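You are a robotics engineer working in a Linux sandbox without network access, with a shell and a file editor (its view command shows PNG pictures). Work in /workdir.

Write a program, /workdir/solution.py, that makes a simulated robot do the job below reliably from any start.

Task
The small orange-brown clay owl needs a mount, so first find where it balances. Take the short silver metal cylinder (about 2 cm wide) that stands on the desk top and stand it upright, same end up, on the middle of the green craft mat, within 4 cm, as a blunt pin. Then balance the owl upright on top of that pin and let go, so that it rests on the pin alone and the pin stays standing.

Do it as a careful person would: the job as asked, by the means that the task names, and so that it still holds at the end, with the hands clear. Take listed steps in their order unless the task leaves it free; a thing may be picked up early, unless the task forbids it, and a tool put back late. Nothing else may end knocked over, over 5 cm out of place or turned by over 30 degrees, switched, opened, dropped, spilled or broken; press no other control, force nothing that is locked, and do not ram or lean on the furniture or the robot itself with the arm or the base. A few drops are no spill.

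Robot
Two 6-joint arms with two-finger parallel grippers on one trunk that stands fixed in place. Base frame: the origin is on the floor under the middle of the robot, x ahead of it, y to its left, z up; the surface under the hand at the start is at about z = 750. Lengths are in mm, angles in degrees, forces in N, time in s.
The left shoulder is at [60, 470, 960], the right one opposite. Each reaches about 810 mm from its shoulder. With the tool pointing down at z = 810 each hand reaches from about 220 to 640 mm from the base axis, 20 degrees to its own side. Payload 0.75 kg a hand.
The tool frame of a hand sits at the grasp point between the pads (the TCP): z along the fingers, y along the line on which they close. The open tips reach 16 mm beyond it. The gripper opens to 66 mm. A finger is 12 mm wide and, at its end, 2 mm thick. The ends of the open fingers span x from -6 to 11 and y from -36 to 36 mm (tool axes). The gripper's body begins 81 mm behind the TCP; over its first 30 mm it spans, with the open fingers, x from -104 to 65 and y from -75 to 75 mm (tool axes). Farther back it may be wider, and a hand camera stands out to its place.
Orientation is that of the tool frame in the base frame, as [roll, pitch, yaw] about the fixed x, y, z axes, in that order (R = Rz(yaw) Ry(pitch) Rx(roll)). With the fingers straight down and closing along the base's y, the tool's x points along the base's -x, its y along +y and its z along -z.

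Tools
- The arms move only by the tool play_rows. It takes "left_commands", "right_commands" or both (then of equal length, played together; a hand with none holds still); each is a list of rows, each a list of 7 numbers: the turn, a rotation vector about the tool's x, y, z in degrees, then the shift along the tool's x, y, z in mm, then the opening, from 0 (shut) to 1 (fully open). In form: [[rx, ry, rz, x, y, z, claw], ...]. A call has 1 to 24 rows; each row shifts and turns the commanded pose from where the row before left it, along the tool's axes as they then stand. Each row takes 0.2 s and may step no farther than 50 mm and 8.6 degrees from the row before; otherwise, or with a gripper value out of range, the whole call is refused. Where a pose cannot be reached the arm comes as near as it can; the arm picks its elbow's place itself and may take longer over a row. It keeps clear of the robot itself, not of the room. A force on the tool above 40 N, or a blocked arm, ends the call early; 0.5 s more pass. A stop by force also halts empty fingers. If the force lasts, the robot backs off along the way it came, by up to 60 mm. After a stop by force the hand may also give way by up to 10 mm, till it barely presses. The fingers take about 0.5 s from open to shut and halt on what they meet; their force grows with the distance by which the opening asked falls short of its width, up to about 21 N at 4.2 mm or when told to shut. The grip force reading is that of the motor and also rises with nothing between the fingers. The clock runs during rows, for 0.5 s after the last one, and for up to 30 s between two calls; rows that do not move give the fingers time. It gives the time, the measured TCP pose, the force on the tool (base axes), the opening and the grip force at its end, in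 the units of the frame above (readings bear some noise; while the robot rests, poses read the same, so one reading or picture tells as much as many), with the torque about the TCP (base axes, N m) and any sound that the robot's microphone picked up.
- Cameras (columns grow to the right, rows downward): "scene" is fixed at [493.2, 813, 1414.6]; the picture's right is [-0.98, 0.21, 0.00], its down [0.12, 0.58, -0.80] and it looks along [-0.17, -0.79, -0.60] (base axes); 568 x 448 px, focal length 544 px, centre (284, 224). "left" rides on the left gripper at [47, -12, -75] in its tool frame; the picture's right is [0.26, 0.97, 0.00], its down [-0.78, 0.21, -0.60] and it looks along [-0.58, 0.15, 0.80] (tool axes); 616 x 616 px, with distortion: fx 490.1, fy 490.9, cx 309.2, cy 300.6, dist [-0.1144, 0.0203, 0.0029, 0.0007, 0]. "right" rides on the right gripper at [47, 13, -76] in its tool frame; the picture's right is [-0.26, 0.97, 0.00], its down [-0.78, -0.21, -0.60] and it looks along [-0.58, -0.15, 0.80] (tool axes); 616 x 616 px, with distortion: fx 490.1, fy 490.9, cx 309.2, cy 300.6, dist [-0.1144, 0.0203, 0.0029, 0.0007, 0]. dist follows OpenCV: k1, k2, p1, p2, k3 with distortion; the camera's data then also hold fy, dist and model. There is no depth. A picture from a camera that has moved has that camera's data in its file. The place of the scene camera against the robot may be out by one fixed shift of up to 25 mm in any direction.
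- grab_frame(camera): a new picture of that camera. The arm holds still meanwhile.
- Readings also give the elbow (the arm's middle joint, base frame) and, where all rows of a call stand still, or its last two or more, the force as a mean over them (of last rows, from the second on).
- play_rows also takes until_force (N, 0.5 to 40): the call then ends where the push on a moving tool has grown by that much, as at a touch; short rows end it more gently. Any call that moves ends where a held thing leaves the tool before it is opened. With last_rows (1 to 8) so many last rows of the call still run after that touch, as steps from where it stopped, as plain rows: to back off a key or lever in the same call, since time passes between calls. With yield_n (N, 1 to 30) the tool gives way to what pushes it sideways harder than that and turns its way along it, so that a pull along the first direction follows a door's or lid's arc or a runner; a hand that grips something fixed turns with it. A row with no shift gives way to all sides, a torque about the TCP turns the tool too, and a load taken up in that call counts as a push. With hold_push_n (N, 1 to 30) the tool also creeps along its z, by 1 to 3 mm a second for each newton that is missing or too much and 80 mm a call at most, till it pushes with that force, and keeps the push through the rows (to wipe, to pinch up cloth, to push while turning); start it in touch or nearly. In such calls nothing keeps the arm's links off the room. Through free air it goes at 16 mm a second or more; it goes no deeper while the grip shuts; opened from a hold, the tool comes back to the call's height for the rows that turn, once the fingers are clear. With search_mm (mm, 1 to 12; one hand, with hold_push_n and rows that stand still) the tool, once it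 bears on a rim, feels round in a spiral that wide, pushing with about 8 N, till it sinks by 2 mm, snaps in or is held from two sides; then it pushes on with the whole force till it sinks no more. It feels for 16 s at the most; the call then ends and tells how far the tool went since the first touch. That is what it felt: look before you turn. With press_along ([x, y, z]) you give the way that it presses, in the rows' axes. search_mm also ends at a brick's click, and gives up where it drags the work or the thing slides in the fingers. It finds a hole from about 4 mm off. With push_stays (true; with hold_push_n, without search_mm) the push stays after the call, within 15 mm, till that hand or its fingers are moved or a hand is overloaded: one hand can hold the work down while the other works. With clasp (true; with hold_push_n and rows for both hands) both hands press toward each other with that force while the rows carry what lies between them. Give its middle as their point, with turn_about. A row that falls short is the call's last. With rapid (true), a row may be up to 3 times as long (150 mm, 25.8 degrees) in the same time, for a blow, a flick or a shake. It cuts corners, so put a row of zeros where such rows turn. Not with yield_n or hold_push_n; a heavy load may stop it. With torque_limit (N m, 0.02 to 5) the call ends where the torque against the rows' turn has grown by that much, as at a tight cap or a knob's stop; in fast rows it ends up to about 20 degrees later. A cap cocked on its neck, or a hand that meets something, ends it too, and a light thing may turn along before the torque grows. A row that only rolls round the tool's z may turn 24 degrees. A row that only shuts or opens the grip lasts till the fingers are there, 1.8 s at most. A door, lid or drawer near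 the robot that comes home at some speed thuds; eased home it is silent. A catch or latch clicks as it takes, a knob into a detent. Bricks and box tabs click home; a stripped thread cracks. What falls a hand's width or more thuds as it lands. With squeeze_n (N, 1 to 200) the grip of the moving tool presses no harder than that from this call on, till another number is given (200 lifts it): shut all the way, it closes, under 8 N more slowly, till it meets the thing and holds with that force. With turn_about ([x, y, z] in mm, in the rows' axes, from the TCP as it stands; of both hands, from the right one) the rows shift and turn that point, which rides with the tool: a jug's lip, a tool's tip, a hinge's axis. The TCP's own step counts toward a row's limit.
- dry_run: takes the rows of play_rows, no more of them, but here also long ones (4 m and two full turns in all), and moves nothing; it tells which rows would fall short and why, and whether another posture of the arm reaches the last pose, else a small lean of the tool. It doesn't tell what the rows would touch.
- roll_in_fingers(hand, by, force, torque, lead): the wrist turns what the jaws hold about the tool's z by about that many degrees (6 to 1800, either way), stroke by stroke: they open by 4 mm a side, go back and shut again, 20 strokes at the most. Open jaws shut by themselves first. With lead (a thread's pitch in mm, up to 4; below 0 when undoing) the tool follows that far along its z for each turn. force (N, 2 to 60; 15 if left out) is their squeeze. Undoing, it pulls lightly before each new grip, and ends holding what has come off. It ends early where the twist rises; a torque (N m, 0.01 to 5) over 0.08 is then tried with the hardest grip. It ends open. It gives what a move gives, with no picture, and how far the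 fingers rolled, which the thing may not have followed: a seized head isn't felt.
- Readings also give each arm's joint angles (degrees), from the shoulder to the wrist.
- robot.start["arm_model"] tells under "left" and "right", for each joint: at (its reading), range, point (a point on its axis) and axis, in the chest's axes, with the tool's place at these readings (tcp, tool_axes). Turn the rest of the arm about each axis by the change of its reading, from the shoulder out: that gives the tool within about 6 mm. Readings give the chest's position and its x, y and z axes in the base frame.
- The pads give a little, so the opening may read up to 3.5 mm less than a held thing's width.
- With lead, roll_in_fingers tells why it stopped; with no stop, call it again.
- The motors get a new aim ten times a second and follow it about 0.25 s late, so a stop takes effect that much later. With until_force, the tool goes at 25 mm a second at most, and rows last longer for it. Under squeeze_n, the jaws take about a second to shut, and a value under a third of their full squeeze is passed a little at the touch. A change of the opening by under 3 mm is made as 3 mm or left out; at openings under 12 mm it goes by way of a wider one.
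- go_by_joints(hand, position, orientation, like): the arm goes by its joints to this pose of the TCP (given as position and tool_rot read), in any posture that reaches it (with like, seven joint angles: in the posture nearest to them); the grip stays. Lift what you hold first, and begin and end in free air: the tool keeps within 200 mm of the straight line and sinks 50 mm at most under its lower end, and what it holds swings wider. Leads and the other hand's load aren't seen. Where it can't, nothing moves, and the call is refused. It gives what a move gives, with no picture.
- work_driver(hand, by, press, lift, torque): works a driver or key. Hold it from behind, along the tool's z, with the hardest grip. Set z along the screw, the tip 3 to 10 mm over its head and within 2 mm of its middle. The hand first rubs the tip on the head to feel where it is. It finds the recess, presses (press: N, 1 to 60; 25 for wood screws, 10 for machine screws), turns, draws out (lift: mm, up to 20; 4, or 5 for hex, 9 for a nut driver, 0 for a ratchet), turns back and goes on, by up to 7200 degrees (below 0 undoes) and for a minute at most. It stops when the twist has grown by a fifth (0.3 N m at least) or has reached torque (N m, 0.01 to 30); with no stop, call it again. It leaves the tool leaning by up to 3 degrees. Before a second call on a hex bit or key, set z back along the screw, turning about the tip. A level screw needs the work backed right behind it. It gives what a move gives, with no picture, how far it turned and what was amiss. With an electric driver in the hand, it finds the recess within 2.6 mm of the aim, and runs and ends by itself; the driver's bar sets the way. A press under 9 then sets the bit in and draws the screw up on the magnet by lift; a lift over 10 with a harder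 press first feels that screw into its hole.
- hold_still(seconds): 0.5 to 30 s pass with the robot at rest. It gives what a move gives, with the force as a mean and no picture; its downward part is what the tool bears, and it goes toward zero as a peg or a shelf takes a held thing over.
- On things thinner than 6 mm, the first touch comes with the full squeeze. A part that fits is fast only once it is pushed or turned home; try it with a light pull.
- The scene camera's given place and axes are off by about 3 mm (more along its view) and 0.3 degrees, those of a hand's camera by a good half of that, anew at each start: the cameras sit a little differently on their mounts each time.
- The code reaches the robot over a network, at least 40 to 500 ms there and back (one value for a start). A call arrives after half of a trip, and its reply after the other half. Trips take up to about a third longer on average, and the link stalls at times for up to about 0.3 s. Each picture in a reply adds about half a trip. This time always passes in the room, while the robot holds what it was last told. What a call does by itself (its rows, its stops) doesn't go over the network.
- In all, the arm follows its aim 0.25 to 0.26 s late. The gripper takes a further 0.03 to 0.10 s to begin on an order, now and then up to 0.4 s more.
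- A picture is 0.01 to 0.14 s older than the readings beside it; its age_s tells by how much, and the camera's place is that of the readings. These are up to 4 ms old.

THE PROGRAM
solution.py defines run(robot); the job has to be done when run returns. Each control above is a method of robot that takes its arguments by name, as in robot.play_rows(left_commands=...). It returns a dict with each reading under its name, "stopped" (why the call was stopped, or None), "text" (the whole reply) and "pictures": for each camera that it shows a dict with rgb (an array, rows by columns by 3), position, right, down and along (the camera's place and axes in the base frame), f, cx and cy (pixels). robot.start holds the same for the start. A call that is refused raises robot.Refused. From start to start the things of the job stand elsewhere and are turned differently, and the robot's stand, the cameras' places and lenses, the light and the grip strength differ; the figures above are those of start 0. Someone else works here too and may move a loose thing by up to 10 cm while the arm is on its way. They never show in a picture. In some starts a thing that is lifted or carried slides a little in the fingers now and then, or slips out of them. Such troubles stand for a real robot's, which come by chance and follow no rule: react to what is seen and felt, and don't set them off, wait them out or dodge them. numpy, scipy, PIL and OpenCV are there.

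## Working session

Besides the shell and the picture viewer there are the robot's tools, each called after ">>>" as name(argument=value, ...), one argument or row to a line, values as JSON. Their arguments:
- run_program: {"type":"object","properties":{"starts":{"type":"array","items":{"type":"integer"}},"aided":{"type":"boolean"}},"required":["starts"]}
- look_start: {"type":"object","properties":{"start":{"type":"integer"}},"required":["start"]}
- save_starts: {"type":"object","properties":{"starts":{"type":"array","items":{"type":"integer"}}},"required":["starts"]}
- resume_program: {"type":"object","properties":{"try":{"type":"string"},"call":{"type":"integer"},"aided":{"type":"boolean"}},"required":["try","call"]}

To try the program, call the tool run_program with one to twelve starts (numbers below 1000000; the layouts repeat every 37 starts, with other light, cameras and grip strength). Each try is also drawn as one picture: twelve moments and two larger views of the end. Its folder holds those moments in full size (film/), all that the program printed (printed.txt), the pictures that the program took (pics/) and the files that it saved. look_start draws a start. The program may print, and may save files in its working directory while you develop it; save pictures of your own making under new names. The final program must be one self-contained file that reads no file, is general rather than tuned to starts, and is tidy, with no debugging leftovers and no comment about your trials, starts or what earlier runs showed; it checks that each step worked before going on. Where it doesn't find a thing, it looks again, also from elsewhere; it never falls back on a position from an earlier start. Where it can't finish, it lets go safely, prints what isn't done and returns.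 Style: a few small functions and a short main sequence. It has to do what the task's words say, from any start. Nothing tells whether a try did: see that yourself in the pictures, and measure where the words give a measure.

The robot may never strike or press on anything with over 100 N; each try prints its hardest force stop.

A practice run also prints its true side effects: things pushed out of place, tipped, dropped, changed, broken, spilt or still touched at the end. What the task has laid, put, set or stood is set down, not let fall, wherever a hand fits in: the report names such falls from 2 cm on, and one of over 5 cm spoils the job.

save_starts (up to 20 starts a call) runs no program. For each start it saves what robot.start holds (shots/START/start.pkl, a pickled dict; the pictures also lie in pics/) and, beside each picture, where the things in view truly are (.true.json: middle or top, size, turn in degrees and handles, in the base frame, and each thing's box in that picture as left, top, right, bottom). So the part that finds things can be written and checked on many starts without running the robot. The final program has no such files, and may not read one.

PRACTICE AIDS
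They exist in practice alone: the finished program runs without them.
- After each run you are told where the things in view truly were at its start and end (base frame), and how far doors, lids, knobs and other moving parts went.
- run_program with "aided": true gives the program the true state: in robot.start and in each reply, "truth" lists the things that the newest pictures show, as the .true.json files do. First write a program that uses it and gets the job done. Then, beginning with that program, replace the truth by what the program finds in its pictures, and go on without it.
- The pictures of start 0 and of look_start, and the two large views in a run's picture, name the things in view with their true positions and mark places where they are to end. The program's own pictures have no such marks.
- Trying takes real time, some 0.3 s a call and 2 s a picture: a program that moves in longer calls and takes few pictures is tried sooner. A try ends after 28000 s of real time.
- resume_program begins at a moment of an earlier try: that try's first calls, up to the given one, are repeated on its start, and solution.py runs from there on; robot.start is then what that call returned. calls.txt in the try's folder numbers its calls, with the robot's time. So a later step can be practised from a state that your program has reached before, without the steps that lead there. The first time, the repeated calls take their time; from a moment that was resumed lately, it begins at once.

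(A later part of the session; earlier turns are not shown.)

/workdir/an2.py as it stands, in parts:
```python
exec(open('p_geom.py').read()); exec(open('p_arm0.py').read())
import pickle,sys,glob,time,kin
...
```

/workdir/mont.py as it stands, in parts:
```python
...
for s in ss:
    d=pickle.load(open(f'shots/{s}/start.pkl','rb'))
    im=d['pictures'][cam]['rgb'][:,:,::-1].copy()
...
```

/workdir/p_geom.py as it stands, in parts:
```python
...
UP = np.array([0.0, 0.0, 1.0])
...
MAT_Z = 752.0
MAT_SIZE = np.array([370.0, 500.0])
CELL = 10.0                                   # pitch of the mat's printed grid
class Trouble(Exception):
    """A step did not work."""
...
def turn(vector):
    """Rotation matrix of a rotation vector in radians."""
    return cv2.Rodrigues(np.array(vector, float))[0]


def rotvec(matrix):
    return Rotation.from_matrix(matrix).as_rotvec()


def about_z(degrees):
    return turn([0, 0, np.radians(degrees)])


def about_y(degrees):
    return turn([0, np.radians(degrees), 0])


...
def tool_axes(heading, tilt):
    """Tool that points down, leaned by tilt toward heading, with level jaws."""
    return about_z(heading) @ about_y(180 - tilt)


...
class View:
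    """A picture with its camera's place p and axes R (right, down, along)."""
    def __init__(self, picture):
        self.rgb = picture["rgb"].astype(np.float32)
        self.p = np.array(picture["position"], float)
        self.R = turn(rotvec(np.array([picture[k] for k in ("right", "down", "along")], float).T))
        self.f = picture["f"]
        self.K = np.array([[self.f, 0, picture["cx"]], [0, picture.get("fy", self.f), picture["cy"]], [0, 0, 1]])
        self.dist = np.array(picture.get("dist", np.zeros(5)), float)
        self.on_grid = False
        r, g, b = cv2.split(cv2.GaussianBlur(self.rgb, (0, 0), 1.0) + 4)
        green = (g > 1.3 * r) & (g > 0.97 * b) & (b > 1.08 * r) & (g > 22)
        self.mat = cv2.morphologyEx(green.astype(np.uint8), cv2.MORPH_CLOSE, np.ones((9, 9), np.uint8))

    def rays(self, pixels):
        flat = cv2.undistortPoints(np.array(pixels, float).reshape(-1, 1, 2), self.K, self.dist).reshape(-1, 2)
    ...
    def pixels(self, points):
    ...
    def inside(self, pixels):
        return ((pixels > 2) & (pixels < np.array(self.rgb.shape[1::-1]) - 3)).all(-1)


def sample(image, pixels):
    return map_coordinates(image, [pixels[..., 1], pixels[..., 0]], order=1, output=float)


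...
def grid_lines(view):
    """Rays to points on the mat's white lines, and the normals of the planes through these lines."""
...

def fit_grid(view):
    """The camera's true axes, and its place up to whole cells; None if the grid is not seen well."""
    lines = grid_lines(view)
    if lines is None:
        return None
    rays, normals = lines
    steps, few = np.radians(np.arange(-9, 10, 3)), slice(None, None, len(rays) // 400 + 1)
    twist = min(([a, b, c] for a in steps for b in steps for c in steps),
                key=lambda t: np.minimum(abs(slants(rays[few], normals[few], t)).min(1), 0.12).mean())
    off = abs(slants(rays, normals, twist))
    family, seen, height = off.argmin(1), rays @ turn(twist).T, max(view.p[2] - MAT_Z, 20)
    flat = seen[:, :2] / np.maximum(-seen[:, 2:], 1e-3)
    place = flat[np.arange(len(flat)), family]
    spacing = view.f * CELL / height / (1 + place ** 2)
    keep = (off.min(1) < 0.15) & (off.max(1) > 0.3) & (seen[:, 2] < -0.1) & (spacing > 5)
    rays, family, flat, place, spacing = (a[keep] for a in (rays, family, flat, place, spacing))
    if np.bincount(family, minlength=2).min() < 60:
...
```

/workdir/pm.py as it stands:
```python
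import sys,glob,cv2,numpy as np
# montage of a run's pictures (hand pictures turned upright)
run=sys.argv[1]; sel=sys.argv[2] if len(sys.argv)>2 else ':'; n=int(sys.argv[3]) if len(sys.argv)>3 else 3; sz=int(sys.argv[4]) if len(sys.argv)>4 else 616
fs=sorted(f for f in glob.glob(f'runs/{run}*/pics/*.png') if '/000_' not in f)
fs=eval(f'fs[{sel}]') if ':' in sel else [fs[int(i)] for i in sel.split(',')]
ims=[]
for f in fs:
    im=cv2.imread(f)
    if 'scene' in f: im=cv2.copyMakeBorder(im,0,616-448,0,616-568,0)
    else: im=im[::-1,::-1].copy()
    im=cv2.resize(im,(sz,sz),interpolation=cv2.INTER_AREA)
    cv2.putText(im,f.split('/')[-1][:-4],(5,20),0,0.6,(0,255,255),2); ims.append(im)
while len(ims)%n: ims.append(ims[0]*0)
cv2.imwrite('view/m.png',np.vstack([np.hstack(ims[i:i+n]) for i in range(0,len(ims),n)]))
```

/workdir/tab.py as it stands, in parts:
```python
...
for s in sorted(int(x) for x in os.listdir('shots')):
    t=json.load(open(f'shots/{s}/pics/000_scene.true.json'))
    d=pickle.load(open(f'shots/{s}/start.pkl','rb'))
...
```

View /workdir/view/m.png

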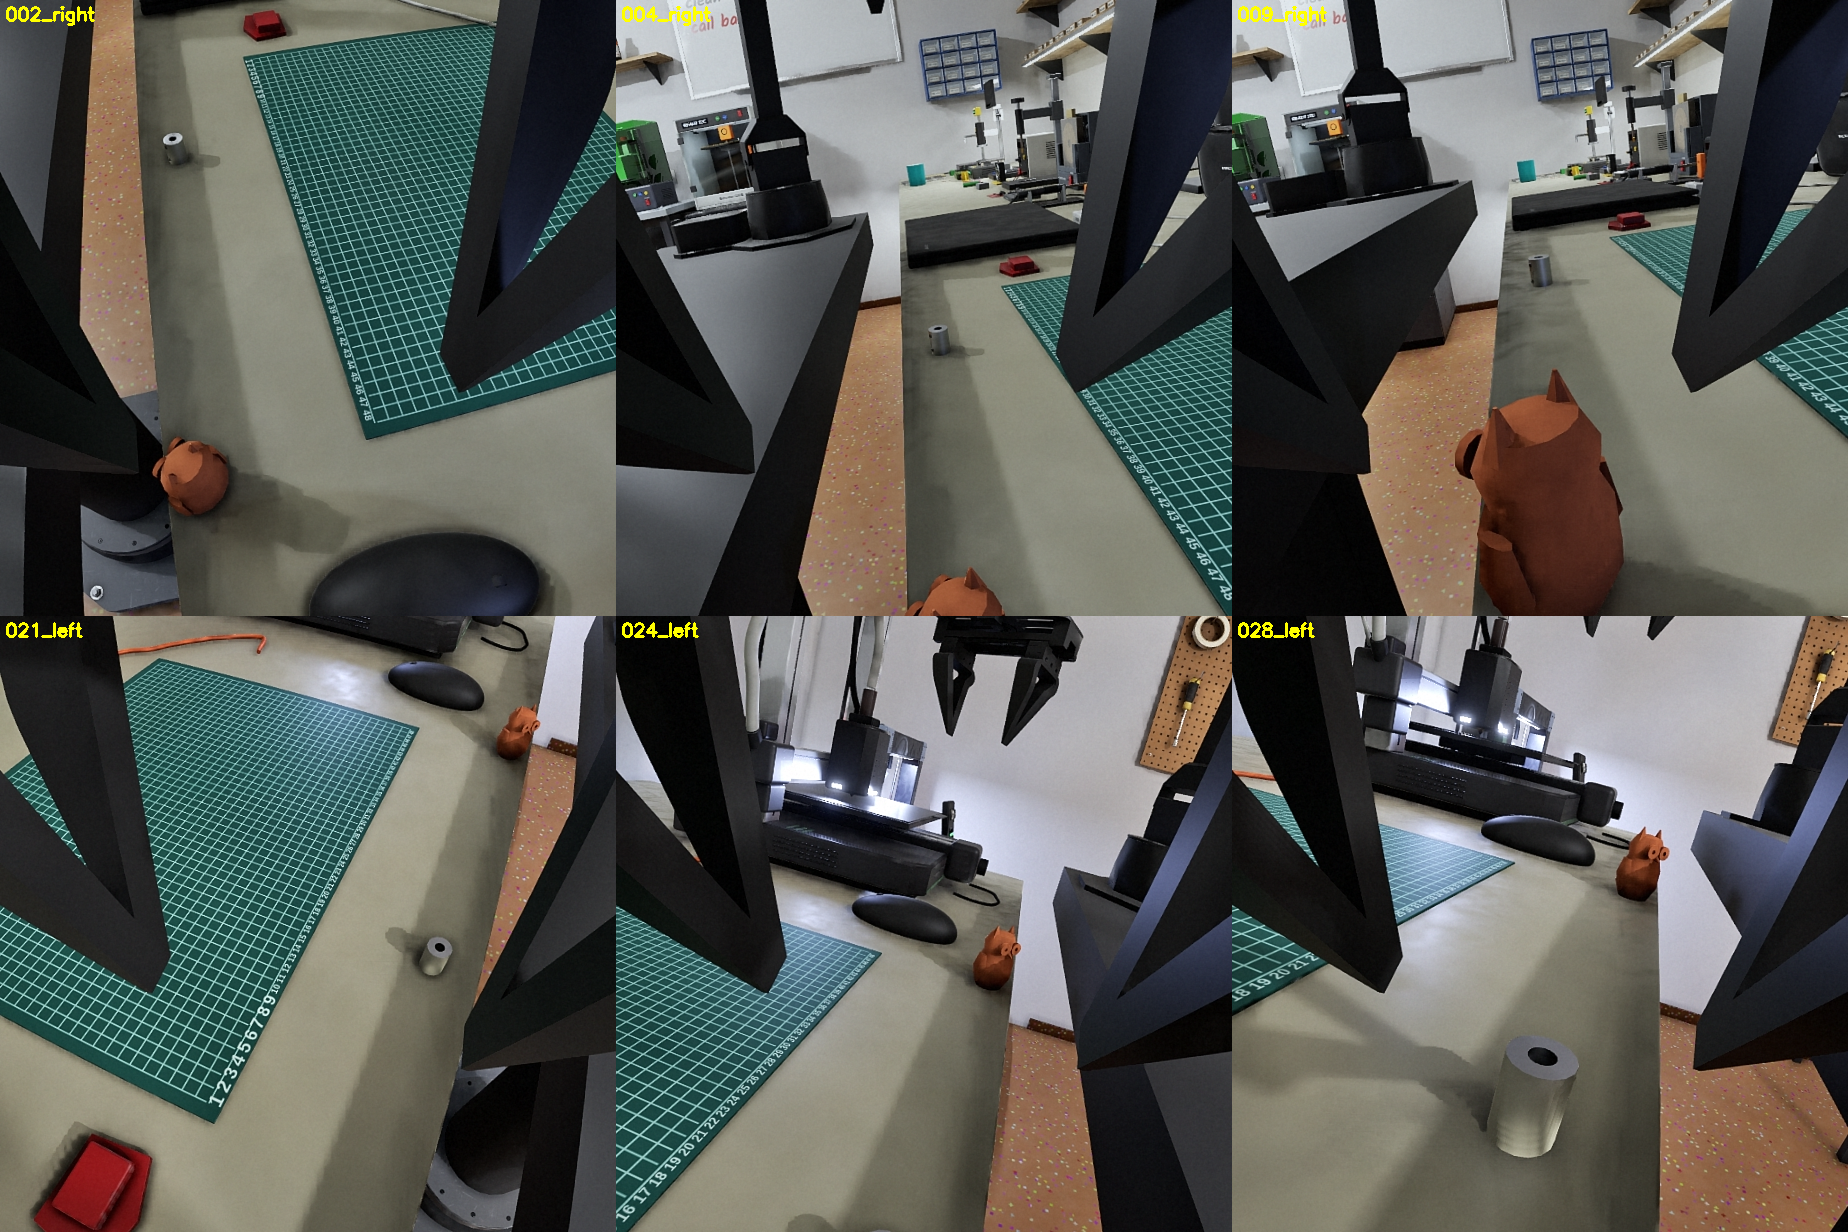

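```bash
cd /workdir; python3 - <<'E'
s=open('p_geom.py').read()
s=s.replace('''def fit_grid(view):
    """The camera's true axes, and its place up to whole cells; None if the grid is not seen well."""
    lines = grid_lines(view)
    if lines is None:
        return None
    rays, normals = lines
    steps, few = np.radians(np.arange(-9, 10, 3)), slice(None, None, len(rays) // 400 + 1)
    twist = min(([a, b, c] for a in steps for b in steps for c in steps),
''','''def fit_grid(view, yaws):
    """The camera's true axes in the grid's frame and its place up to whole cells, or None."""
    lines = grid_lines(view)
    if lines is None:
        return None
    rays, normals = lines
    leans, few = np.radians([-6, -3, 0, 3, 6]), slice(None, None, len(rays) // 400 + 1)
    twist = min((rotvec(about_z(-yaw) @ turn([a, b, 0])) for a in leans for b in leans for yaw in yaws),
''')
s+='''

class Mat:
    """The craft mat: its middle and turn in the base frame. Its grid tells where a camera truly is."""

    def __init__(self, middle, yaw):
        self.middle, self.yaw, self.R = np.r_[middle[:2], MAT_Z], yaw, about_z(yaw)

    def covers(self, point, margin=0):
        return (abs((point - self.middle) @ self.R)[..., :2] < MAT_SIZE / 2 + margin).all(-1)

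    def fix(self, view):
        """Put the view's camera where the grid says it is."""
        fit = fit_grid(view, self.yaw + np.arange(-9, 10, 3))
        if fit is None:
            return
        R, p = fit
        corner = self.middle - self.R @ np.r_[MAT_SIZE / 2, MAT_Z]
        p[:2] += CELL * np.round(((view.p - corner) @ self.R - p)[:2] / CELL)
        view.R, view.p, view.on_grid = self.R @ R, corner + self.R @ p, True
'''
open('p_geom.py','w').write(s)
E
cat > p_arm.py <<'E'


# ---------------------------------------------------------------- arms

SHOULDER = {"left": np.array([60.0, 470.0, 960.0]), "right": np.array([60.0, -470.0, 960.0])}
UPPER_ARM, ELBOW_CRANK, FOREARM, HAND = 305.9, 11.23, 300.0, 199.7
FULL_OPENING = 66.0


def forward(hand, q):
    """Place and axes of the tool at the joint angles q."""
    R = about_z(q[0])
    p = SHOULDER[hand] + UPPER_ARM * (R @ about_y(q[1] + ELBOW_CRANK))[:, 2]
    R = R @ about_y(q[1] + q[2])
    p = p + FOREARM * R[:, 2]
    R = R @ about_z(q[3]) @ about_y(q[4]) @ about_z(q[5])
    return p + HAND * R[:, 2], R


def inverse(hand, p, R):
    """Joint angles, elbow up, that give this tool pose; None if it is too far."""
    d = p - HAND * R[:, 2] - SHOULDER[hand]
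    span = np.linalg.norm(d)
    if not 50 < span < UPPER_ARM + FOREARM - 1:
        return None
    lift = np.arccos((UPPER_ARM ** 2 + span ** 2 - FOREARM ** 2) / (2 * UPPER_ARM * span))
    bend = np.arccos((span ** 2 - UPPER_ARM ** 2 - FOREARM ** 2) / (2 * UPPER_ARM * FOREARM))
    q = np.degrees([np.arctan2(d[1], d[0]), np.arccos(d[2] / span) - lift, bend]) + [0, -ELBOW_CRANK, ELBOW_CRANK]
    M = (about_z(q[0]) @ about_y(q[1] + q[2])).T @ R
    return np.r_[q, np.degrees([np.arctan2(M[1, 2], M[0, 2]), np.arccos(M[2, 2]), np.arctan2(M[2, 1], -M[2, 0])])]


def between(start, end, step):
    """Tool poses on the straight way from start to end, the last one included."""
    (p0, R0), (p1, R1) = start, end
    twist = rotvec(R1 @ R0.T)
    n = int(max(np.linalg.norm(p1 - p0) / step, np.linalg.norm(twist) * 250 / step)) + 1
    return [(p0 + (p1 - p0) * k, turn(twist * k) @ R0) for k in np.arange(1, n + 1) / n]


class Arm:
    """One arm. Poses are true ones: the joints' zero errors and their friction are allowed for here."""

    def __init__(self, robot, hand):
        self.robot, self.hand, self.reading = robot, hand, robot.start
        self.command = self.read_pose()           # where the motors were last told to be
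        self.opening = 1.0
        self.extra_lag = np.zeros((2, 6))         # learnt on the way, for rising and falling joint angles
        self.zero_errors, self.shift, self.fixes = np.zeros(6), np.zeros(3), []

    def read_pose(self):
        return (np.array(self.reading[self.hand + "_position"], float),
                Rotation.from_euler("xyz", self.reading[self.hand + "_tool_rot"], degrees=True).as_matrix())

    def joints(self):
        return inverse(self.hand, *self.read_pose())

    def pose(self):
        p, R = forward(self.hand, self.joints() + self.zero_errors)
        return p + self.shift, R

    def width(self):
        return self.reading[self.hand + "_width"]

    def lag(self, q):
        """Where friction and weight leave each joint against its command, when rising and when falling."""
        weight = -0.7 * np.sin(np.radians(q[3]))
        return self.extra_lag + [[-0.12, -0.1 + 0.011 * q[1], -0.25, weight - 0.15, -0.4, -0.2 - weight / 2],
                                 [0.12, 1.6 + 0.026 * q[1], 0.8, weight + 0.15, 0.4, 0.2 - weight / 2]]

    def play(self, rows, **options):
        for first in range(0, len(rows), 24):
            part = [[float(v) for v in row] + [self.opening] for row in rows[first:first + 24]]
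            self.reading = self.robot.play_rows(**{self.hand + "_commands": part}, **options)
            if self.reading["stopped"]:
                self.command = forward(self.hand, self.joints() - self.lag(self.joints()).mean(0))
                return False
        return True

    def go(self, *poses, step=25):
        """Move along straight ways through these poses."""
        q, aim, rows = self.joints(), inverse(self.hand, *self.command), []
        way, command = np.full(6, -1), self.command
        for start, end in zip((self.pose(),) + poses, poses):
            for p, R in between(start, end, step):
                goal = inverse(self.hand, p - self.shift, R)
                if goal is None:
                    raise Trouble(f"the {self.hand} hand does not reach there")
                goal -= self.zero_errors
                moves = abs(goal - q) > [0.03, 0.06, 0.06, 0.2, 0.1, 0.2]
                way[moves], q[moves] = (goal < q)[moves], goal[moves]
                aim[moves] = (goal - self.lag(goal)[way, np.arange(6)])[moves]
                for pose in between(command, forward(self.hand, aim), 36):
                    rows.append([*np.degrees(rotvec(command[1].T @ pose[1])), *(pose[0] - command[0]) @ command[1]])
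                    command = pose
        self.command = command
        if not self.play(rows + [np.zeros(6)]):
            raise Trouble(f"the {self.hand} hand was stopped: {self.reading['stopped']}")
        miss = self.joints() - q
        TRACE(self, 'go', poses[-1], miss, way, aim)
        if abs(miss).max() > 6:
            self.command = self.read_pose()
            raise Trouble(f"the {self.hand} hand fell short")
        moved = np.nonzero(way >= 0)[0]
        self.extra_lag[way[moved], moved] += 0.5 * np.clip(miss[moved], -0.6, 0.6)

    def settle(self, p, R, within=1.0):
        """Go to a pose, and again until the hand is there."""
        for _ in range(4):
            self.go((p, R), step=12)
            if np.linalg.norm(self.pose()[0] - p) < within:
                break

    def grip(self, width, **options):
        self.opening = float(np.clip(width / FULL_OPENING, 0, 1))
        self.play([np.zeros(6)] * 3, **options)

    def look(self, mat):
        """A picture with the camera's true pose; where the grid shows, the arm is calibrated on it."""
        view = View(self.robot.grab_frame(camera=self.hand)["pictures"][self.hand])
        p, R = self.read_pose()
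        place, axes = (view.p - p) @ R, R.T @ view.R
        p, R = self.pose()
        view.p, view.R = p + R @ place, R @ axes
        if mat is not None:
            mat.fix(view)
        if view.on_grid:
            R = view.R @ axes.T
            self.calibrate(view.p - R @ place, R)
        return view

    def calibrate(self, p, R):
        def misses(errors):
            turns = [np.degrees(rotvec(seen @ forward(self.hand, q + errors)[1].T)) / 0.2 for q, seen in self.fixes]
            return np.r_[np.ravel(turns), errors / [0.15, 0.15, 0.15, 3, 3, 3]]

        self.fixes = self.fixes[-11:] + [(self.joints(), R)]
        self.zero_errors = least_squares(misses, self.zero_errors, loss="soft_l1").x
        self.shift = p - forward(self.hand, self.joints() + self.zero_errors)[0]
E
cat > dev.py <<'E'


# ---------------------------------------------------------------- development only
import pickle
LOG = []
np.set_printoptions(suppress=True, precision=1, linewidth=200)
def TRACE(arm, tag, pose, miss, way, aim):
    LOG.append(dict(tag='move', h=arm.hand, q=arm.joints(), aim=aim.copy(), way=way.copy(), miss=miss, err=arm.pose()[0]-pose[0], t=arm.reading['t'], f=arm.reading[arm.hand+'_contact_force']))
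    print('   %5.1f %s go'%(arm.reading['t'],arm.hand[0]), pose[0], 'err', arm.pose()[0]-pose[0], 'miss', miss, 'way', way, 'F', arm.reading[arm.hand+'_contact_force'], 'SHORT' if 'short' in arm.reading['text'] else '')
class Spy:
    def __init__(s, robot): s.robot = robot; s.start = robot.start; s.Refused = robot.Refused; s.truth = {}; s.note(robot.start)
    def note(s, r):
        s.now = {t['name'].split()[-1]: t for t in r.get('truth', []) if t['name'] in ('clay owl', 'shaft coupler', 'green craft mat')}
        s.truth.update(s.now)
    def __getattr__(s, k): return getattr(s.robot, k)
    def grab_frame(s, camera):
        r = s.robot.grab_frame(camera=camera); s.note(r); s.last = r
        return r
_look = Arm.look
def look(self, mat):
    v = _look(self, mat); r = self.robot
    LOG.append(dict(tag='pic', h=self.hand, pic=r.last['pictures'][self.hand], p=v.p.copy(), R=v.R.copy(), grid=v.on_grid, truth=dict(r.now), tool=self.pose(), width=self.width(), t=self.reading['t'], reading={k: x for k, x in self.reading.items() if k != 'pictures'}))
    print('  look', len([e for e in LOG if e['tag'] == 'pic']) - 1, self.hand, 'grid' if v.on_grid else 'NOGRID', self.zero_errors, self.shift, {k: (t['centre'], t.get('yaw'), t.get('tilt')) for k, t in r.now.items() if k != 'mat'})
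    return v
Arm.look = look
E
cat > probe.py <<'E'
def run(robot):
    robot=Spy(robot)
    try: scan(robot)
    finally: pickle.dump(LOG,open('log.pkl','wb'))
def scan(robot):
    T=robot.truth; mat=Mat(np.array(T['mat']['centre']),0)
    L,Rr=Arm(robot,'left'),Arm(robot,'right')
    L.look(mat); Rr.look(mat)
    L.go((np.array([330,300,1000.]),tool_axes(-60,10)))
    owl=np.array(T['owl']['centre']); R=tool_axes(85,35); f=about_z(85)[:,0]
    g=owl+[0,0,2]
    Rr.go((g-f*70+UP*100,R),(g-f*70+UP*40,R)); Rr.look(mat)
    Rr.settle(g-f*30+UP*15,R); Rr.look(mat)
    Rr.settle(g,R); Rr.look(mat)
    Rr.grip(0,squeeze_n=12); print(Rr.reading['text']); Rr.look(mat)
    Rr.go((g+UP*12,R),step=6); Rr.look(mat)
    spot=np.array([mat.middle[0]-110,0,g[2]+2]); R=tool_axes(80,35); f=about_z(80)[:,0]
    Rr.go((spot+UP*10,R),step=15); Rr.look(mat)
    for dz in(6,3,1,-1,-3,-5):
        Rr.go((spot+UP*dz,R))
    Rr.look(mat)
    Rr.grip(66); Rr.look(mat)
    Rr.go((spot-f*40+UP*15,R),step=10); Rr.look(mat)
    for arm,azs in((Rr,(80,110,140)),(L,(-75,-105,-135))):
        for az in azs:
            f=about_z(az)[:,0]
            arm.go((spot-f*70+UP*90,tool_axes(az,20)))
            arm.go((spot-f*65+UP*3,tool_axes(az,40))); arm.look(mat)
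            arm.go((spot-f*50+UP*55,tool_axes(az,10))); arm.look(mat)
            arm.go((spot-f*70+UP*90,tool_axes(az,20)))
        if arm is Rr: arm.go((np.array([330,-300,1000.]),tool_axes(60,10)))
E
cat p_geom.py p_arm.py dev.py probe.py > solution.py
```

```text
(no output)
```

>>> run_program(
  starts=[16],
  aided=true,
)

```text
start 16: the program crashed; ended at 31 s after 22 calls; force stops 0; side effects: none; picture: runs/006_start16/film.png
truly, at the start (base frame, mm): shaft coupler middle [288.0, 168.0, 762.0], turned -17.0 degrees; green craft mat middle [545.0, 22.0, 751.0], turned -90.0 degrees; clay owl middle [268.0, -142.0, 778.0], turned 9.0 degrees; motor mount middle [399.0, 340.0, 758.0], turned -90.0 degrees; computer mouse middle [365.0, -328.0, 765.0], turned -96.0 degrees; filament tube middle [556.0, -394.0, 1097.0]; feeder tube middle [705.0, -335.0, 1129.0]
truly, at the end (base frame, mm): shaft coupler middle [288.0, 168.0, 762.0], turned -17.0 degrees; green craft mat middle [545.0, 22.0, 751.0], turned -90.0 degrees; clay owl middle [266.0, -135.0, 778.0], turned 10.0 degrees; motor mount middle [399.0, 340.0, 758.0], turned -90.0 degrees; computer mouse middle [365.0, -328.0, 765.0], turned -96.0 degrees; laptop lid middle [390.0, 620.0, 774.0], turned to -0.0 degrees (shut 0.0, open 115.0); laptop middle [390.0, 620.0, 758.0], turned -90.0 degrees; orange test lead middle [744.0, -260.0, 753.0]; usb stick middle [600.0, 580.0, 803.0], turned -90.0 degrees
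truly, parts that move: laptop lid turns from 0 (shut) to 115 (open) degrees: -0 at the start, -0 to -0 on the way, -0 at the end; belt tension knob turns from 0 (shut) to 360 (open) degrees: 0 at the start, 0 to 0 on the way, 0 at the end
5 -2.   1.5 -0.7] way [0 0 1 0 1 1] F [-4.8, -8.6, 6.4] 
  look 4 right NOGRID [-0.1 -0.4 -0.4  5.8  1.   2.1] [ 15.4 -14.3   1.5] {'coupler': ([288.0, 168.0, 762.0], -17.0, 0), 'owl': ([268.0, -142.0, 778.0], 9.0, 0)}
t: 22.8
left_position: [331.4, 293.5, 1006.9]
left_tool_rot: [-177.5, 17.0, 124.9]
left_contact_force: [4.8, -1.4, 0.0]
left_mean force: [5.22, -3.17, -0.21]
left_wrist_torque: [0.07, 0.09, 0.01]
left_width: 65.9
left_finger_force: 0.0
left_joint angles: [26.7, -14.5, 0.0, 117.6, 11.4, 63.5, -32.7]
left_elbow: [44.1, 478.1, 1265.0]
right_position: [248.5, -159.7, 786.9]
right_tool_rot: [-175.4, 32.5, -85.8]
right_contact_force: [-4.6, -5.2, 2.1]
right_mean force: [-5.28, -6.57, 4.5]
right_wrist_torque: [0.2, 0.15, 0.04]
right_width: 0.0
right_finger_force: 3.9
right_joint angles: [48.3, 17.6, 0.0, 138.0, 97.6, 19.4, -138.0]
right_elbow: [157.9, -359.9, 1228.0]
right joints allow a turn about the tool's z of: [140.0, -20.0]
chest position: [-0.0, 0.1, 960.0]
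chest axes: [[1.0, 0.0, 0.0], [0.0, 1.0, 0.0], [0.0, 0.0, 1.0]]
  look 5 right NOGRID [-0.1 -0.4 -0.4  5.8  1.   2.1] [ 15.4 -14.3   1.5] {'coupler': ([288.0, 168.0, 762.0], -17.0, 0), 'owl': ([266.0, -135.0, 778.0], 10.0, 0)}
    24.7 r go [ 268. -142.  792.] err [ -0.4 -22.4  13.3] miss [-2.8 -4.5  3.9 -3.9  1.1  1.1] way [0 0 1 1 1 0] F [-3.9, -8.6, 2.0] 
  look 6 right NOGRID [-0.1 -0.4 -0.4  5.8  1.   2.1] [ 15.4 -14.3   1.5] {'coupler': ([288.0, 168.0, 762.0], -17.0, 0), 'owl': ([266.0, -135.0, 778.0], 10.0, 0)}
    29.1 r go [435.   0. 792.] err [  5.9 -27.5  15.5] miss [-2.7 -4.6  6.   4.1 -0.3 -5.9] way [1 0 1 1 0 0] F [-13.9, -13.3, 2.7] 
  look 7 right grid [-0.1 -0.5 -0.5  5.7  1.   2.1] [ 20.  -17.6  -0.7] {'coupler': ([288.0, 168.0, 762.0], -17.0, 0), 'owl': ([266.0, -135.0, 778.0], 10.0, 0)}
    30.6 r go [435.   0. 788.] err [ -4.4 -15.7  14.9] miss [-0.9 -4.6  6.6  5.4 -2.6 -7.2] way [0 0 1 1 1 0] F [-9.9, -12.2, 5.8] 
Traceback (most recent call last):
  File "solution.py", line 344, in run
    try: scan(robot)
         ~~~~^^^^^^^
  File "solution.py", line 361, in scan
    Rr.go((spot+UP*dz,R))
    ~~~~~^^^^^^^^^^^^^^^^
  File "solution.py", line 280, in go
    raise Trouble(f"the {self.hand} hand fell short")
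<run_path>.Trouble: the right hand fell short
```

```bash
cd /workdir; head -14 runs/006_start16/printed.txt | cut -c1-220; head -20 runs/006_start16/calls.txt | tr '\n' ';'; python3 pm.py 006 : 4 400
```

```text
  look 0 left grid [-0.   0.   0.   5.1  4.1  2.5] [  4.3 -13.9   1.1] {'coupler': ([288.0, 168.0, 762.0], -17.0, 0), 'owl': ([268.0, -142.0, 778.0], 9.0, 0)}
  look 1 right grid [-0.   0.   0.   5.9  0.1  2.4] [13.7 -5.8  7.8] {'coupler': ([288.0, 168.0, 762.0], -17.0, 0), 'owl': ([268.0, -142.0, 778.0], 9.0, 0)}
     3.5 l go [ 330.  300. 1000.] err [ 0.6 -1.   2.9] miss [ 0.1 -0.5  0.  -0.4 -0.4  0.3] way [0 1 0 1 1 0] F [12.3, -8.1, 5.2] 
     8.3 r go [ 261.9 -211.7  820. ] err [5.  2.8 6. ] miss [ 0.1 -0.9 -0.2  1.5 -0.4 -1.1] way [1 0 0 0 1 1] F [2.3, 2.2, 5.5] 
  look 2 right grid [-0.  -0.4 -0.4  5.8  0.9  2.2] [ 15.1 -13.4   1.3] {'coupler': ([288.0, 168.0, 762.0], -17.0, 0), 'owl': ([268.0, -142.0, 778.0], 9.0, 0)}
    10.4 r go [ 265.4 -171.9  795. ] err [2.8 4.2 5.6] miss [ 0.2 -0.6 -0.   3.   0.2 -2.3] way [0 0 1 0 1 1] F [-5.3, -8.3, 5.4] 
    11.4 r go [ 265.4 -171.9  795. ] err [3.3 3.5 3.7] miss [ 0.1 -0.3 -0.2  2.5 -0.1 -1.8] way [ 1  0 -1  1  1  0] F [-7.9, -7.6, 6.0] 
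    12.5 r go [ 265.4 -171.9  795. ] err [0.9 0.9 1.7] miss [ 0.1 -0.3  0.2  1.8 -0.1 -1.4] way [ 1  0  0  1 -1  0] F [1.9, 4.6, 3.1] 
    13.5 r go [ 265.4 -171.9  795. ] err [1.3 2.7 2.5] miss [ 0.  -0.1 -0.3  0.5  0.2 -0. ] way [1 0 1 1 0 0] F [-7.4, -7.0, 7.4] 
  look 3 right grid [-0.1 -0.4 -0.4  5.8  1.   2.1] [ 15.4 -14.3   1.5] {'coupler': ([288.0, 168.0, 762.0], -17.0, 0), 'owl': ([268.0, -142.0, 778.0], 9.0, 0)}
    14.6 r go [ 268. -142.  780.] err [  1.5 -22.9  16.2] miss [-3.5 -4.7  4.2 -3.5  1.9  0.8] way [0 0 1 0 1 1] F [-5.6, -8.8, 5.2] SHORT
    15.9 r go [ 268. -142.  780.] err [  1.4 -23.7  16.6] miss [-3.5 -4.9  4.4 -2.8  1.8  0. ] way [0 0 1 0 1 1] F [-5.5, -9.6, 4.5] SHORT
    17.3 r go [ 268. -142.  780.] err [  1.8 -23.   16.8] miss [-3.4 -4.9  4.3 -3.   1.7  0.4] way [0 0 1 0 1 1] F [-5.4, -8.7, 6.3] 
    18.7 r go [ 268. -142.  780.] err [  1.5 -23.6  17.2] miss [-3.3 -5.1  4.5 -2.   1.5 -0.7] way [0 0 1 0 1 1] F [-4.8, -8.6, 6.4] 
1 0.1 s grab_frame;2 0.3 s grab_frame;3 3.5 s play_rows;4 8.3 s play_rows;5 8.5 s grab_frame;6 10.4 s play_rows;7 11.4 s play_rows;8 12.5 s play_rows;9 13.5 s play_rows;10 13.6 s grab_frame;11 14.6 s play_rows;12 15.9 s play_rows;13 17.3 s play_rows;14 18.7 s play_rows;15 18.8 s grab_frame;16 22.8 s play_rows;17 22.9 s grab_frame;18 24.7 s play_rows;19 24.8 s grab_frame;20 29.1 s play_rows;
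```

View /workdir/view/m.png

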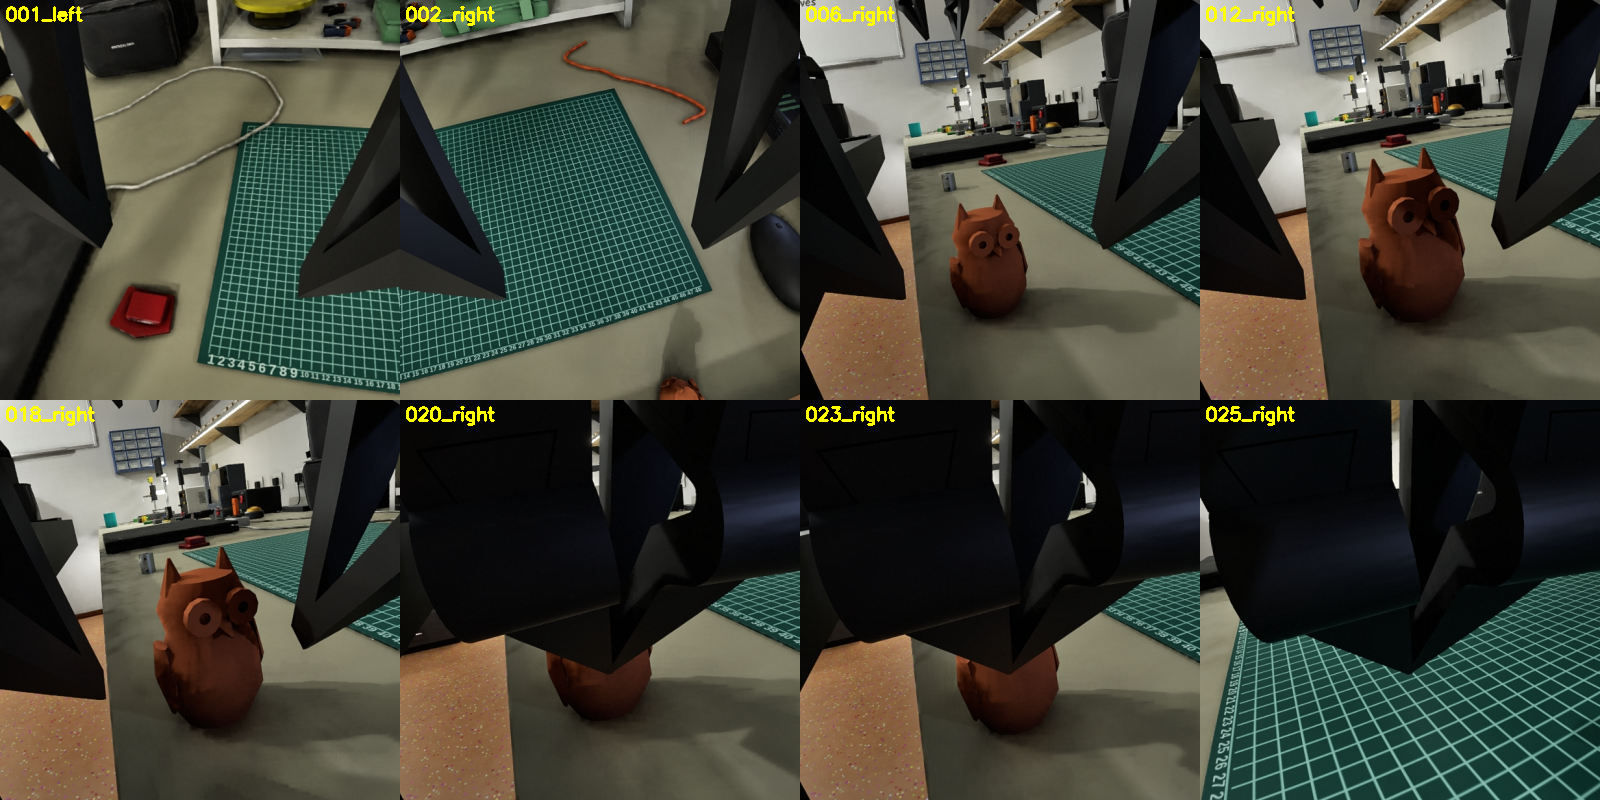

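```bash
cd /workdir; cat > probe.py <<'E'
def run(robot):
    robot=Spy(robot)
    A=Arm(robot,'right')
    A.go((np.array([330,-200,900.]),tool_axes(95,35)))
    def dry(*poses):
        c=A.command; rows=[]
        for e in poses:
            for pose in between(c,e,60):
                rows.append([*map(float,np.degrees(rotvec(c[1].T@pose[1]))),*map(float,(pose[0]-c[0])@c[1]),1.]); c=pose
        return robot.dry_run(right_commands=rows)
    for az,tilt in((85,35),(95,35),(105,35),(120,35),(70,35),(95,25),(95,45)):
        last=None
        for x in range(300,190,-15):
            r=dry((np.array([330,-160,790.]),tool_axes(az,tilt)),(np.array([x,-142,775.]),tool_axes(az,tilt)))
            if 'every row' not in r['text']: last=(x,inverse('right',np.array([x,-142,775.]),tool_axes(az,tilt)),r['text'][:260]); break
        print(az,tilt,last)
    print(r.keys())
E
cat p_geom.py p_arm.py dev.py probe.py > solution.py
python3 - <<'E'
import pickle
L=pickle.load(open('/workdir/runs/006_start16/log.pkl','rb'))
for e in L:
    if e['tag']=='move': print(e['q'].round(1),e['aim'].round(1))
E
```

```text
[-26.8 -14.2 117.2 -11.4  63.6  32.6] [-26.8 -14.9 117.4 -11.3  63.7  32.6]
[  40.2    8.   145.7   88.2   23.4 -135.6] [  40.     8.9  146.2   87.5   23.4 -135.1]
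[  47.8   16.4  139.2   99.4   20.2 -139.5] [  47.8   17.3  138.5   96.9   19.8 -137.5]
[  47.8   16.8  139.1   98.9   19.9 -139. ] [  47.5   17.6  138.5   96.9   19.7 -137.4]
[  47.8   16.8  139.4   98.2   19.8 -138.7] [  47.4   17.7  139.6   96.6   19.7 -137.1]
[  47.7   16.9  139.    96.9   20.2 -137.3] [  47.3   17.8  138.5   96.3   20.4 -136.8]
[  47.9   17.9  138.1   97.6   20.3 -137.6] [  51.4   23.4  133.2  101.3   18.1 -138.3]
[  47.9   17.7  138.3   98.2   20.1 -138.4] [  51.7   23.7  132.9  101.6   17.8 -138.7]
[  48.    17.7  138.2   98.1   20.1 -138.2] [  52.    24.   132.6  101.9   17.5 -138.9]
[  48.1   17.5  138.4   99.1   19.9 -139.3] [  52.3   24.3  132.3  102.2   17.2 -139. ]
[  48.6   15.7  137.9   90.8   18.9 -130.7] [  52.6   22.2  132.1   94.4   16.4 -131.3]
[ 44.9  41.9  85.3  36.1  28.8 -69.4] [ 47.3  48.5  77.1  31.7  29.3 -63.2]
[ 47.4  42.   86.1  37.5  25.9 -70.4] [ 49.8  48.9  77.1  31.5  26.8 -62.5]
```

>>> run_program(
  starts=[16],
  aided=true,
)

```text
start 16: the program ran to its end; ended at 9 s after 39 calls; force stops 0; side effects: none; picture: runs/007_start16/film.png
truly, at the start (base frame, mm): shaft coupler middle [288.0, 168.0, 762.0], turned -17.0 degrees; green craft mat middle [545.0, 22.0, 751.0], turned -90.0 degrees; clay owl middle [268.0, -142.0, 778.0], turned 9.0 degrees; motor mount middle [399.0, 340.0, 758.0], turned -90.0 degrees; computer mouse middle [365.0, -328.0, 765.0], turned -96.0 degrees; filament tube middle [556.0, -394.0, 1097.0]; feeder tube middle [705.0, -335.0, 1129.0]
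truly, at the end (base frame, mm): shaft coupler middle [288.0, 168.0, 762.0], turned -17.0 degrees; green craft mat middle [545.0, 22.0, 751.0], turned -90.0 degrees; clay owl middle [268.0, -142.0, 778.0], turned 9.0 degrees; computer mouse middle [365.0, -328.0, 765.0], turned -96.0 degrees; motor mount middle [399.0, 340.0, 758.0], turned -90.0 degrees; filament tube middle [556.0, -394.0, 1097.0]; belt tension knob middle [305.0, -587.0, 800.0], turned to 0.0 degrees (shut 0.0, open 360.0); desk printer print head middle [537.0, -554.0, 924.0], slid to 0.0 (shut 0.0, open 140.0); short black lead middle [289.0, -586.0, 752.0]; desk printer gantry middle [591.0, -554.0, 896.0], slid to -0.0 (shut 0.0, open 240.0); orange test lead middle [744.0, -260.0, 753.0]; feeder tube middle [705.0, -335.0, 1129.0]
truly, parts that move: desk printer print head slides from 0 (shut) to 140 (open) mm: 0 at the start, 0 to 0 on the way, 0 at the end; belt tension knob turns from 0 (shut) to 360 (open) degrees: 0 at the start, 0 to 0 on the way, 0 at the end; desk printer gantry slides from 0 (shut) to 240 (open) mm: -0 at the start, -0 to -0 on the way, -0 at the end
     4.4 r go [ 330. -200.  900.] err [0.2 3.8 6.5] miss [ 0.1 -0.6 -0.1  1.2  0.2 -0.8] way [1 0 0 0 0 1] F [1.9, 2.7, 5.3] 
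85 35 (240, array([  51.5,   21.2,  137.5,  115.1,   20.4, -145. ]), "right hand would fall short: row 4 (row 4: the arm would meet the robot's body; short by 15.0 mm and 0.0 degrees; no clear posture reaches the last pose from here; it does with the tool turned by [-15.0, 1.0, 0.0] degrees about the base axes)")
95 35 (240, array([  48.4,   22.3,  134.7,   96. ,   24.8, -137.5]), "right hand would fall short: row 4 (row 4: the arm would meet the robot's body; short by 6.0 mm and 0.0 degrees; no clear posture reaches the last pose from here; it does with the tool turned by [-15.0, -1.0, 0.0] degrees about the base axes)")
105 35 (225, array([  48.2,   22.8,  133.5,   85.1,   28.8, -135.8]), "right hand would fall short: row 4 (row 4: the arm would meet the robot's body; short by 8.0 mm and 0.0 degrees; no clear posture reaches the last pose from here; it does with the tool turned by [-13.0, 6.0, 6.0] degrees about the base axes)")
120 35 (210, array([  47.8,   24.4,  129.8,   70. ,   35.5, -134.5]), "right hand would fall short: row 5 (row 5: the arm would meet the robot's body; short by 14.0 mm and 0.0 degrees; no clear posture reaches the last pose from here; it does with the tool turned by [-13.0, 21.0, 17.0] degrees about the base axes)")
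70 35 (255, array([  54.7,   21. ,  138.2,  146.1,   15.7, -159.7]), "right hand would fall short: row 4 (row 4: the arm would meet the robot's body; short by 10.0 mm and 0.0 degrees; no clear posture reaches the last pose from here; it does with the tool turned by [-14.0, 5.0, 0.0] degrees about the base axes)")
95 25 (225, array([ 54.8,  20.1, 132.2,  63.4,  17.8, -99.7]), "right hand would fall short: row 4 (row 4: the arm would meet the robot's body; short by 9.0 mm and 0.0 degrees; no clear posture reaches the last pose from here; it does with the tool turned by [-1.0, 13.0, 7.0] degrees about the base axes)")
95 45 (240, array([  44.2,   25.8,  137.9,  112.9,   36.5, -158.6]), "right hand would fall short: row 4 (row 4: the arm would meet the robot's body; short by 6.0 mm and 0.0 degrees; no clear posture reaches the last pose from here; it does with the tool turned by [-11.0, 6.0, 7.0] degrees about the base axes)")
dict_keys(['stopped', 'text', 'right hand would fall short', 'truth', 'pictures'])
```

```bash
cd /workdir; python3 - <<'E'
s=open('p_geom.py').read()
s=s[:s.index('    def fix(self, view):')]
s+='''    def edge_fit(self, view, axis, shift):
        """How well two opposite edges, shifted along their axis, lie between green and bare desk."""
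        votes = 0.0
        for side in (-1, 1):
            edge = np.zeros((60, 3))
            edge[:, 1 - axis] = np.linspace(-0.48, 0.48, 60) * MAT_SIZE[1 - axis]
            edge[:, axis] = side * MAT_SIZE[axis] / 2 + shift
            inner, outer = (view.pixels(self.middle + (edge + side * out * np.eye(3)[axis]) @ self.R.T)
                            for out in (-4, 5))
            clear = view.inside(inner) & view.inside(outer) & (np.linalg.norm(inner - outer, axis=1) > 4)
            votes += (clear * sample(view.mat, inner) * sample(view.desk, outer)).sum()
        return votes

    def edge_shift(self, view, cells):
        """By how many whole cells, up to so many, the mat's edges lie elsewhere in this view; and the votes."""
        shifts = CELL * np.arange(-cells, cells + 1)
        votes = np.array([[self.edge_fit(view, axis, s) - abs(s) / 100 for s in shifts] for axis in (0, 1)])
        return np.r_[shifts[votes.argmax(1)] * (votes.max(1) > 4), 0] @ self.R.T, votes.max(1)

    def fix(self, view):
        """Put the view's camera where the grid and the edges say it is."""
        fit = fit_grid(view, self.yaw + np.arange(-9, 10, 3))
        if fit is None:
            return
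        R, p = fit
        corner = self.middle - self.R @ np.r_[MAT_SIZE / 2, MAT_Z]
        p[:2] += CELL * np.round(((view.p - corner) @ self.R - p)[:2] / CELL)
        view.R, view.p, view.on_grid = self.R @ R, corner + self.R @ p, True
        view.p = view.p - self.edge_shift(view, 2)[0]
'''
s=s.replace('''cv2.MORPH_CLOSE, np.ones((9, 9), np.uint8))
''','''cv2.MORPH_CLOSE, np.ones((9, 9), np.uint8))
        self.desk = ((self.mat == 0) & (g > 35) & (r > 0.8 * g) & (r < 1.4 * g)).astype(np.uint8)
''')
open('p_geom.py','w').write(s)
E
cat > an3.py <<'E'
exec(open('p_geom.py').read()); exec(open('p_arm.py').read())
import pickle,json,kin
np.set_printoptions(suppress=True,precision=1,linewidth=200)
O=[]
for s in range(40):
  d=pickle.load(open(f'shots/{s}/start.pkl','rb')); T={t['name'].split()[-1]:t for t in json.load(open(f'shots/{s}/pics/000_scene.true.json'))['things']}
  mat=Mat(np.array(T['mat']['centre']),0); out=[]
  for h in('left','right'):
    v=View(d['pictures'][h]); p0,R0=v.p.copy(),v.R.copy(); mat.fix(v)
    if not v.on_grid: out.append('NONE'); continue
    p,R=kin.pose(d,h); W=v.R@R0.T; w=rotvec(W); wrist=p-HAND*R[:,2]
    tcp=v.p+W@(p-p0); wr=v.p+W@(wrist-p0)
    out.append(f'w{np.degrees(w)} cam{v.p-p0} tcp{tcp-p} wrist{wr-wrist} {mat.edge_shift(v,2)[1].round()}')
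    O.append([*np.degrees(w),*(v.p-p0),*(tcp-p),*(wr-wrist)])
  if s%4==0 or 'NONE' in out: print(s,*out)
O=np.array(O); print(O.mean(0),'\n',O.std(0),'\n',abs(O).max(0))
E
python3 an3.py
```

```text
0 w[-1.4 -0.7 -0.3] cam[-2.6  0.6  1. ] tcp[-1.7 -1.5  1.3] wrist[-4.1  3.3  1.3] [41. 59.] w[-0.6 -1.4 -0.2] cam[-1.9  4.6 -1.5] tcp[-0.1  3.6 -0.2] wrist[-5.   5.8 -0.2] [64. 60.]
4 w[1.1 1.8 4.2] cam[ 5.8 -0.3 -0.1] tcp[ 2.3  4.4 -1.2] wrist[ 8.9  0.9 -1.4] [37. 60.] w[ 2.5  0.7 -3.4] cam[-0.7  4.6  3.3] tcp[-2.4  5.3  2.2] wrist[-0.1 -3.7  2.1] [85. 60.]
8 w[-1.2  2.   0.8] cam[4.  3.5 0. ] tcp[ 1.1  2.5 -1.8] wrist[ 8.1  6.9 -2. ] [20. 58.] w[-2.7 -1.7 -0.9] cam[ 2.4  3.2 -0.4] tcp[ 4.4 -1.1  1.7] wrist[-1.6  8.4  1.4] [77. 60.]
12 w[-3.5 -1.1  2.9] cam[-5.4 -3.8  4.2] tcp[-4.5 -6.1  4.4] wrist[-8.7  6.2  4.1] [43. 59.] w[-0.1  0.5 -2.4] cam[-0.1  0.2  0.2] tcp[-1.3 -1.8 -0.1] wrist[ 0.4 -1.6 -0.1] [66. 60.]
16 w[ 6.6  0.1 -3.1] cam[3.9 2.9 0.8] tcp[4.7 9.  2.5] wrist[  4.3 -14.    1. ] [43. 60.] w[ 3.3  4.9 -1.9] cam[ 4.  -6.9 13.1] tcp[-3.  -3.8  8.7] wrist[ 13.8 -15.7   7.7] [82. 60.]
20 w[ 2.8 -1.3  1.7] cam[ 1.4 -3.1 -1.2] tcp[2.6 1.9 0.6] wrist[-1.7 -7.7  0.3] [20. 46.] w[-1.7 -0.4 -3.4] cam[ 5.7  2.7 -2.6] tcp[ 5.3 -2.2 -1.9] wrist[ 4.3  3.4 -2. ] [32. 60.]
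24 w[ 0.2 -0.7  0.6] cam[ 2.9 -0.1 -3.3] tcp[ 3.7  0.6 -2.7] wrist[ 1.3  0.1 -2.7] [73. 58.] w[-0.8  1.5 -1.2] cam[ 4.3  0.2 -0.5] tcp[ 2.  -1.8 -1.4] wrist[ 7.2  0.9 -1.6] [56. 60.]
28 w[-4.9  1.2  1.3] cam[-4.2  0.1  5.6] tcp[-6.1 -5.5  3.7] wrist[-1.9 11.8  3. ] [58. 59.] w[ 0.8 -3.4  0.5] cam[-6.2  7.5 -2.1] tcp[-1.8  8.9  0.6] wrist[-13.5   6.1   0.4] [95. 40.]
32 w[ 0.4  1.  -2.5] cam[-0.3  5.1  4.7] tcp[-1.   3.6  4.1] wrist[2.2 1.9 4. ] [67. 59.] w[ 1.9  1.9 -2.8] cam[ 4.1 -3.  -0.3] tcp[ 0.9 -2.7 -2.2] wrist[ 7.4 -9.6 -2.4] [49. 60.]
36 w[-2.5 -1.2  2.2] cam[-3.6 -4.2 -3.8] tcp[-2.5 -5.6 -3.3] wrist[-6.8  3.  -3.4] [54. 60.] w[ 0.3 -2.1 -0.1] cam[-2.3  5.9 -2.8] tcp[ 0.4  6.3 -1.1] wrist[-7.   5.1 -1.2] [54. 60.]
[ 0.1  0.   0.5 -0.  -0.1  0.7 -0.2  0.4  0.7 -0.2  0.1  0.5] 
 [1.8 1.7 2.4 3.4 3.8 2.9 2.5 4.1 2.1 6.3 5.4 2.1] 
 [ 6.6  4.9  5.6  7.3  9.8 13.1  6.1  9.9  8.7 17.5 15.7  7.7]
```

```bash
cd /workdir; cat > probe.py <<'E'
def run(robot):
    robot=Spy(robot)
    try: scan(robot)
    finally: pickle.dump(LOG,open('log.pkl','wb'))
def scan(robot):
    T=robot.truth; mat=Mat(np.array(T['mat']['centre']),0)
    L,Rr=Arm(robot,'left'),Arm(robot,'right')
    L.look(mat); Rr.look(mat)
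    L.go((np.array([330,300,1000.]),tool_axes(-60,10)))
    owl=np.array(T['owl']['centre']); R=tool_axes(100,35); f=about_z(100)[:,0]
    g=owl+[0,0,2]
    Rr.go((g-f*70+UP*100,R),(g-f*70+UP*40,R)); Rr.look(mat)
    Rr.settle(g-f*30+UP*15,R); Rr.look(mat)
    Rr.settle(g,R); Rr.look(mat)
    Rr.grip(0,squeeze_n=12); print(Rr.width(),Rr.reading['right_finger_force']); Rr.look(mat)
    Rr.go((g+UP*12,R),step=6); Rr.look(mat)
    spot=np.array([mat.middle[0]-90,0,g[2]+2]); R=tool_axes(80,35); f=about_z(80)[:,0]
    Rr.go((spot+UP*10,R),step=15); Rr.look(mat)
    for dz in(6,3,1,-1,-3,-5):
        Rr.go((spot+UP*dz,R))
    Rr.look(mat)
    Rr.grip(66); Rr.look(mat)
    Rr.go((spot-f*40+UP*15,R),step=10); Rr.look(mat)
    for arm,azs in((Rr,(80,110,140)),(L,(-75,-105,-135))):
        for az in azs:
            f=about_z(az)[:,0]
            arm.go((spot-f*70+UP*90,tool_axes(az,20)))
            arm.go((spot-f*65+UP*3,tool_axes(az,40))); arm.look(mat)
            arm.go((spot-f*50+UP*55,tool_axes(az,10))); arm.look(mat)
            arm.go((spot-f*70+UP*90,tool_axes(az,20)))
        if arm is Rr: arm.go((np.array([330,-300,1000.]),tool_axes(60,10)))
E
cat p_geom.py p_arm.py dev.py probe.py > solution.py
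```

```text
(no output)
```

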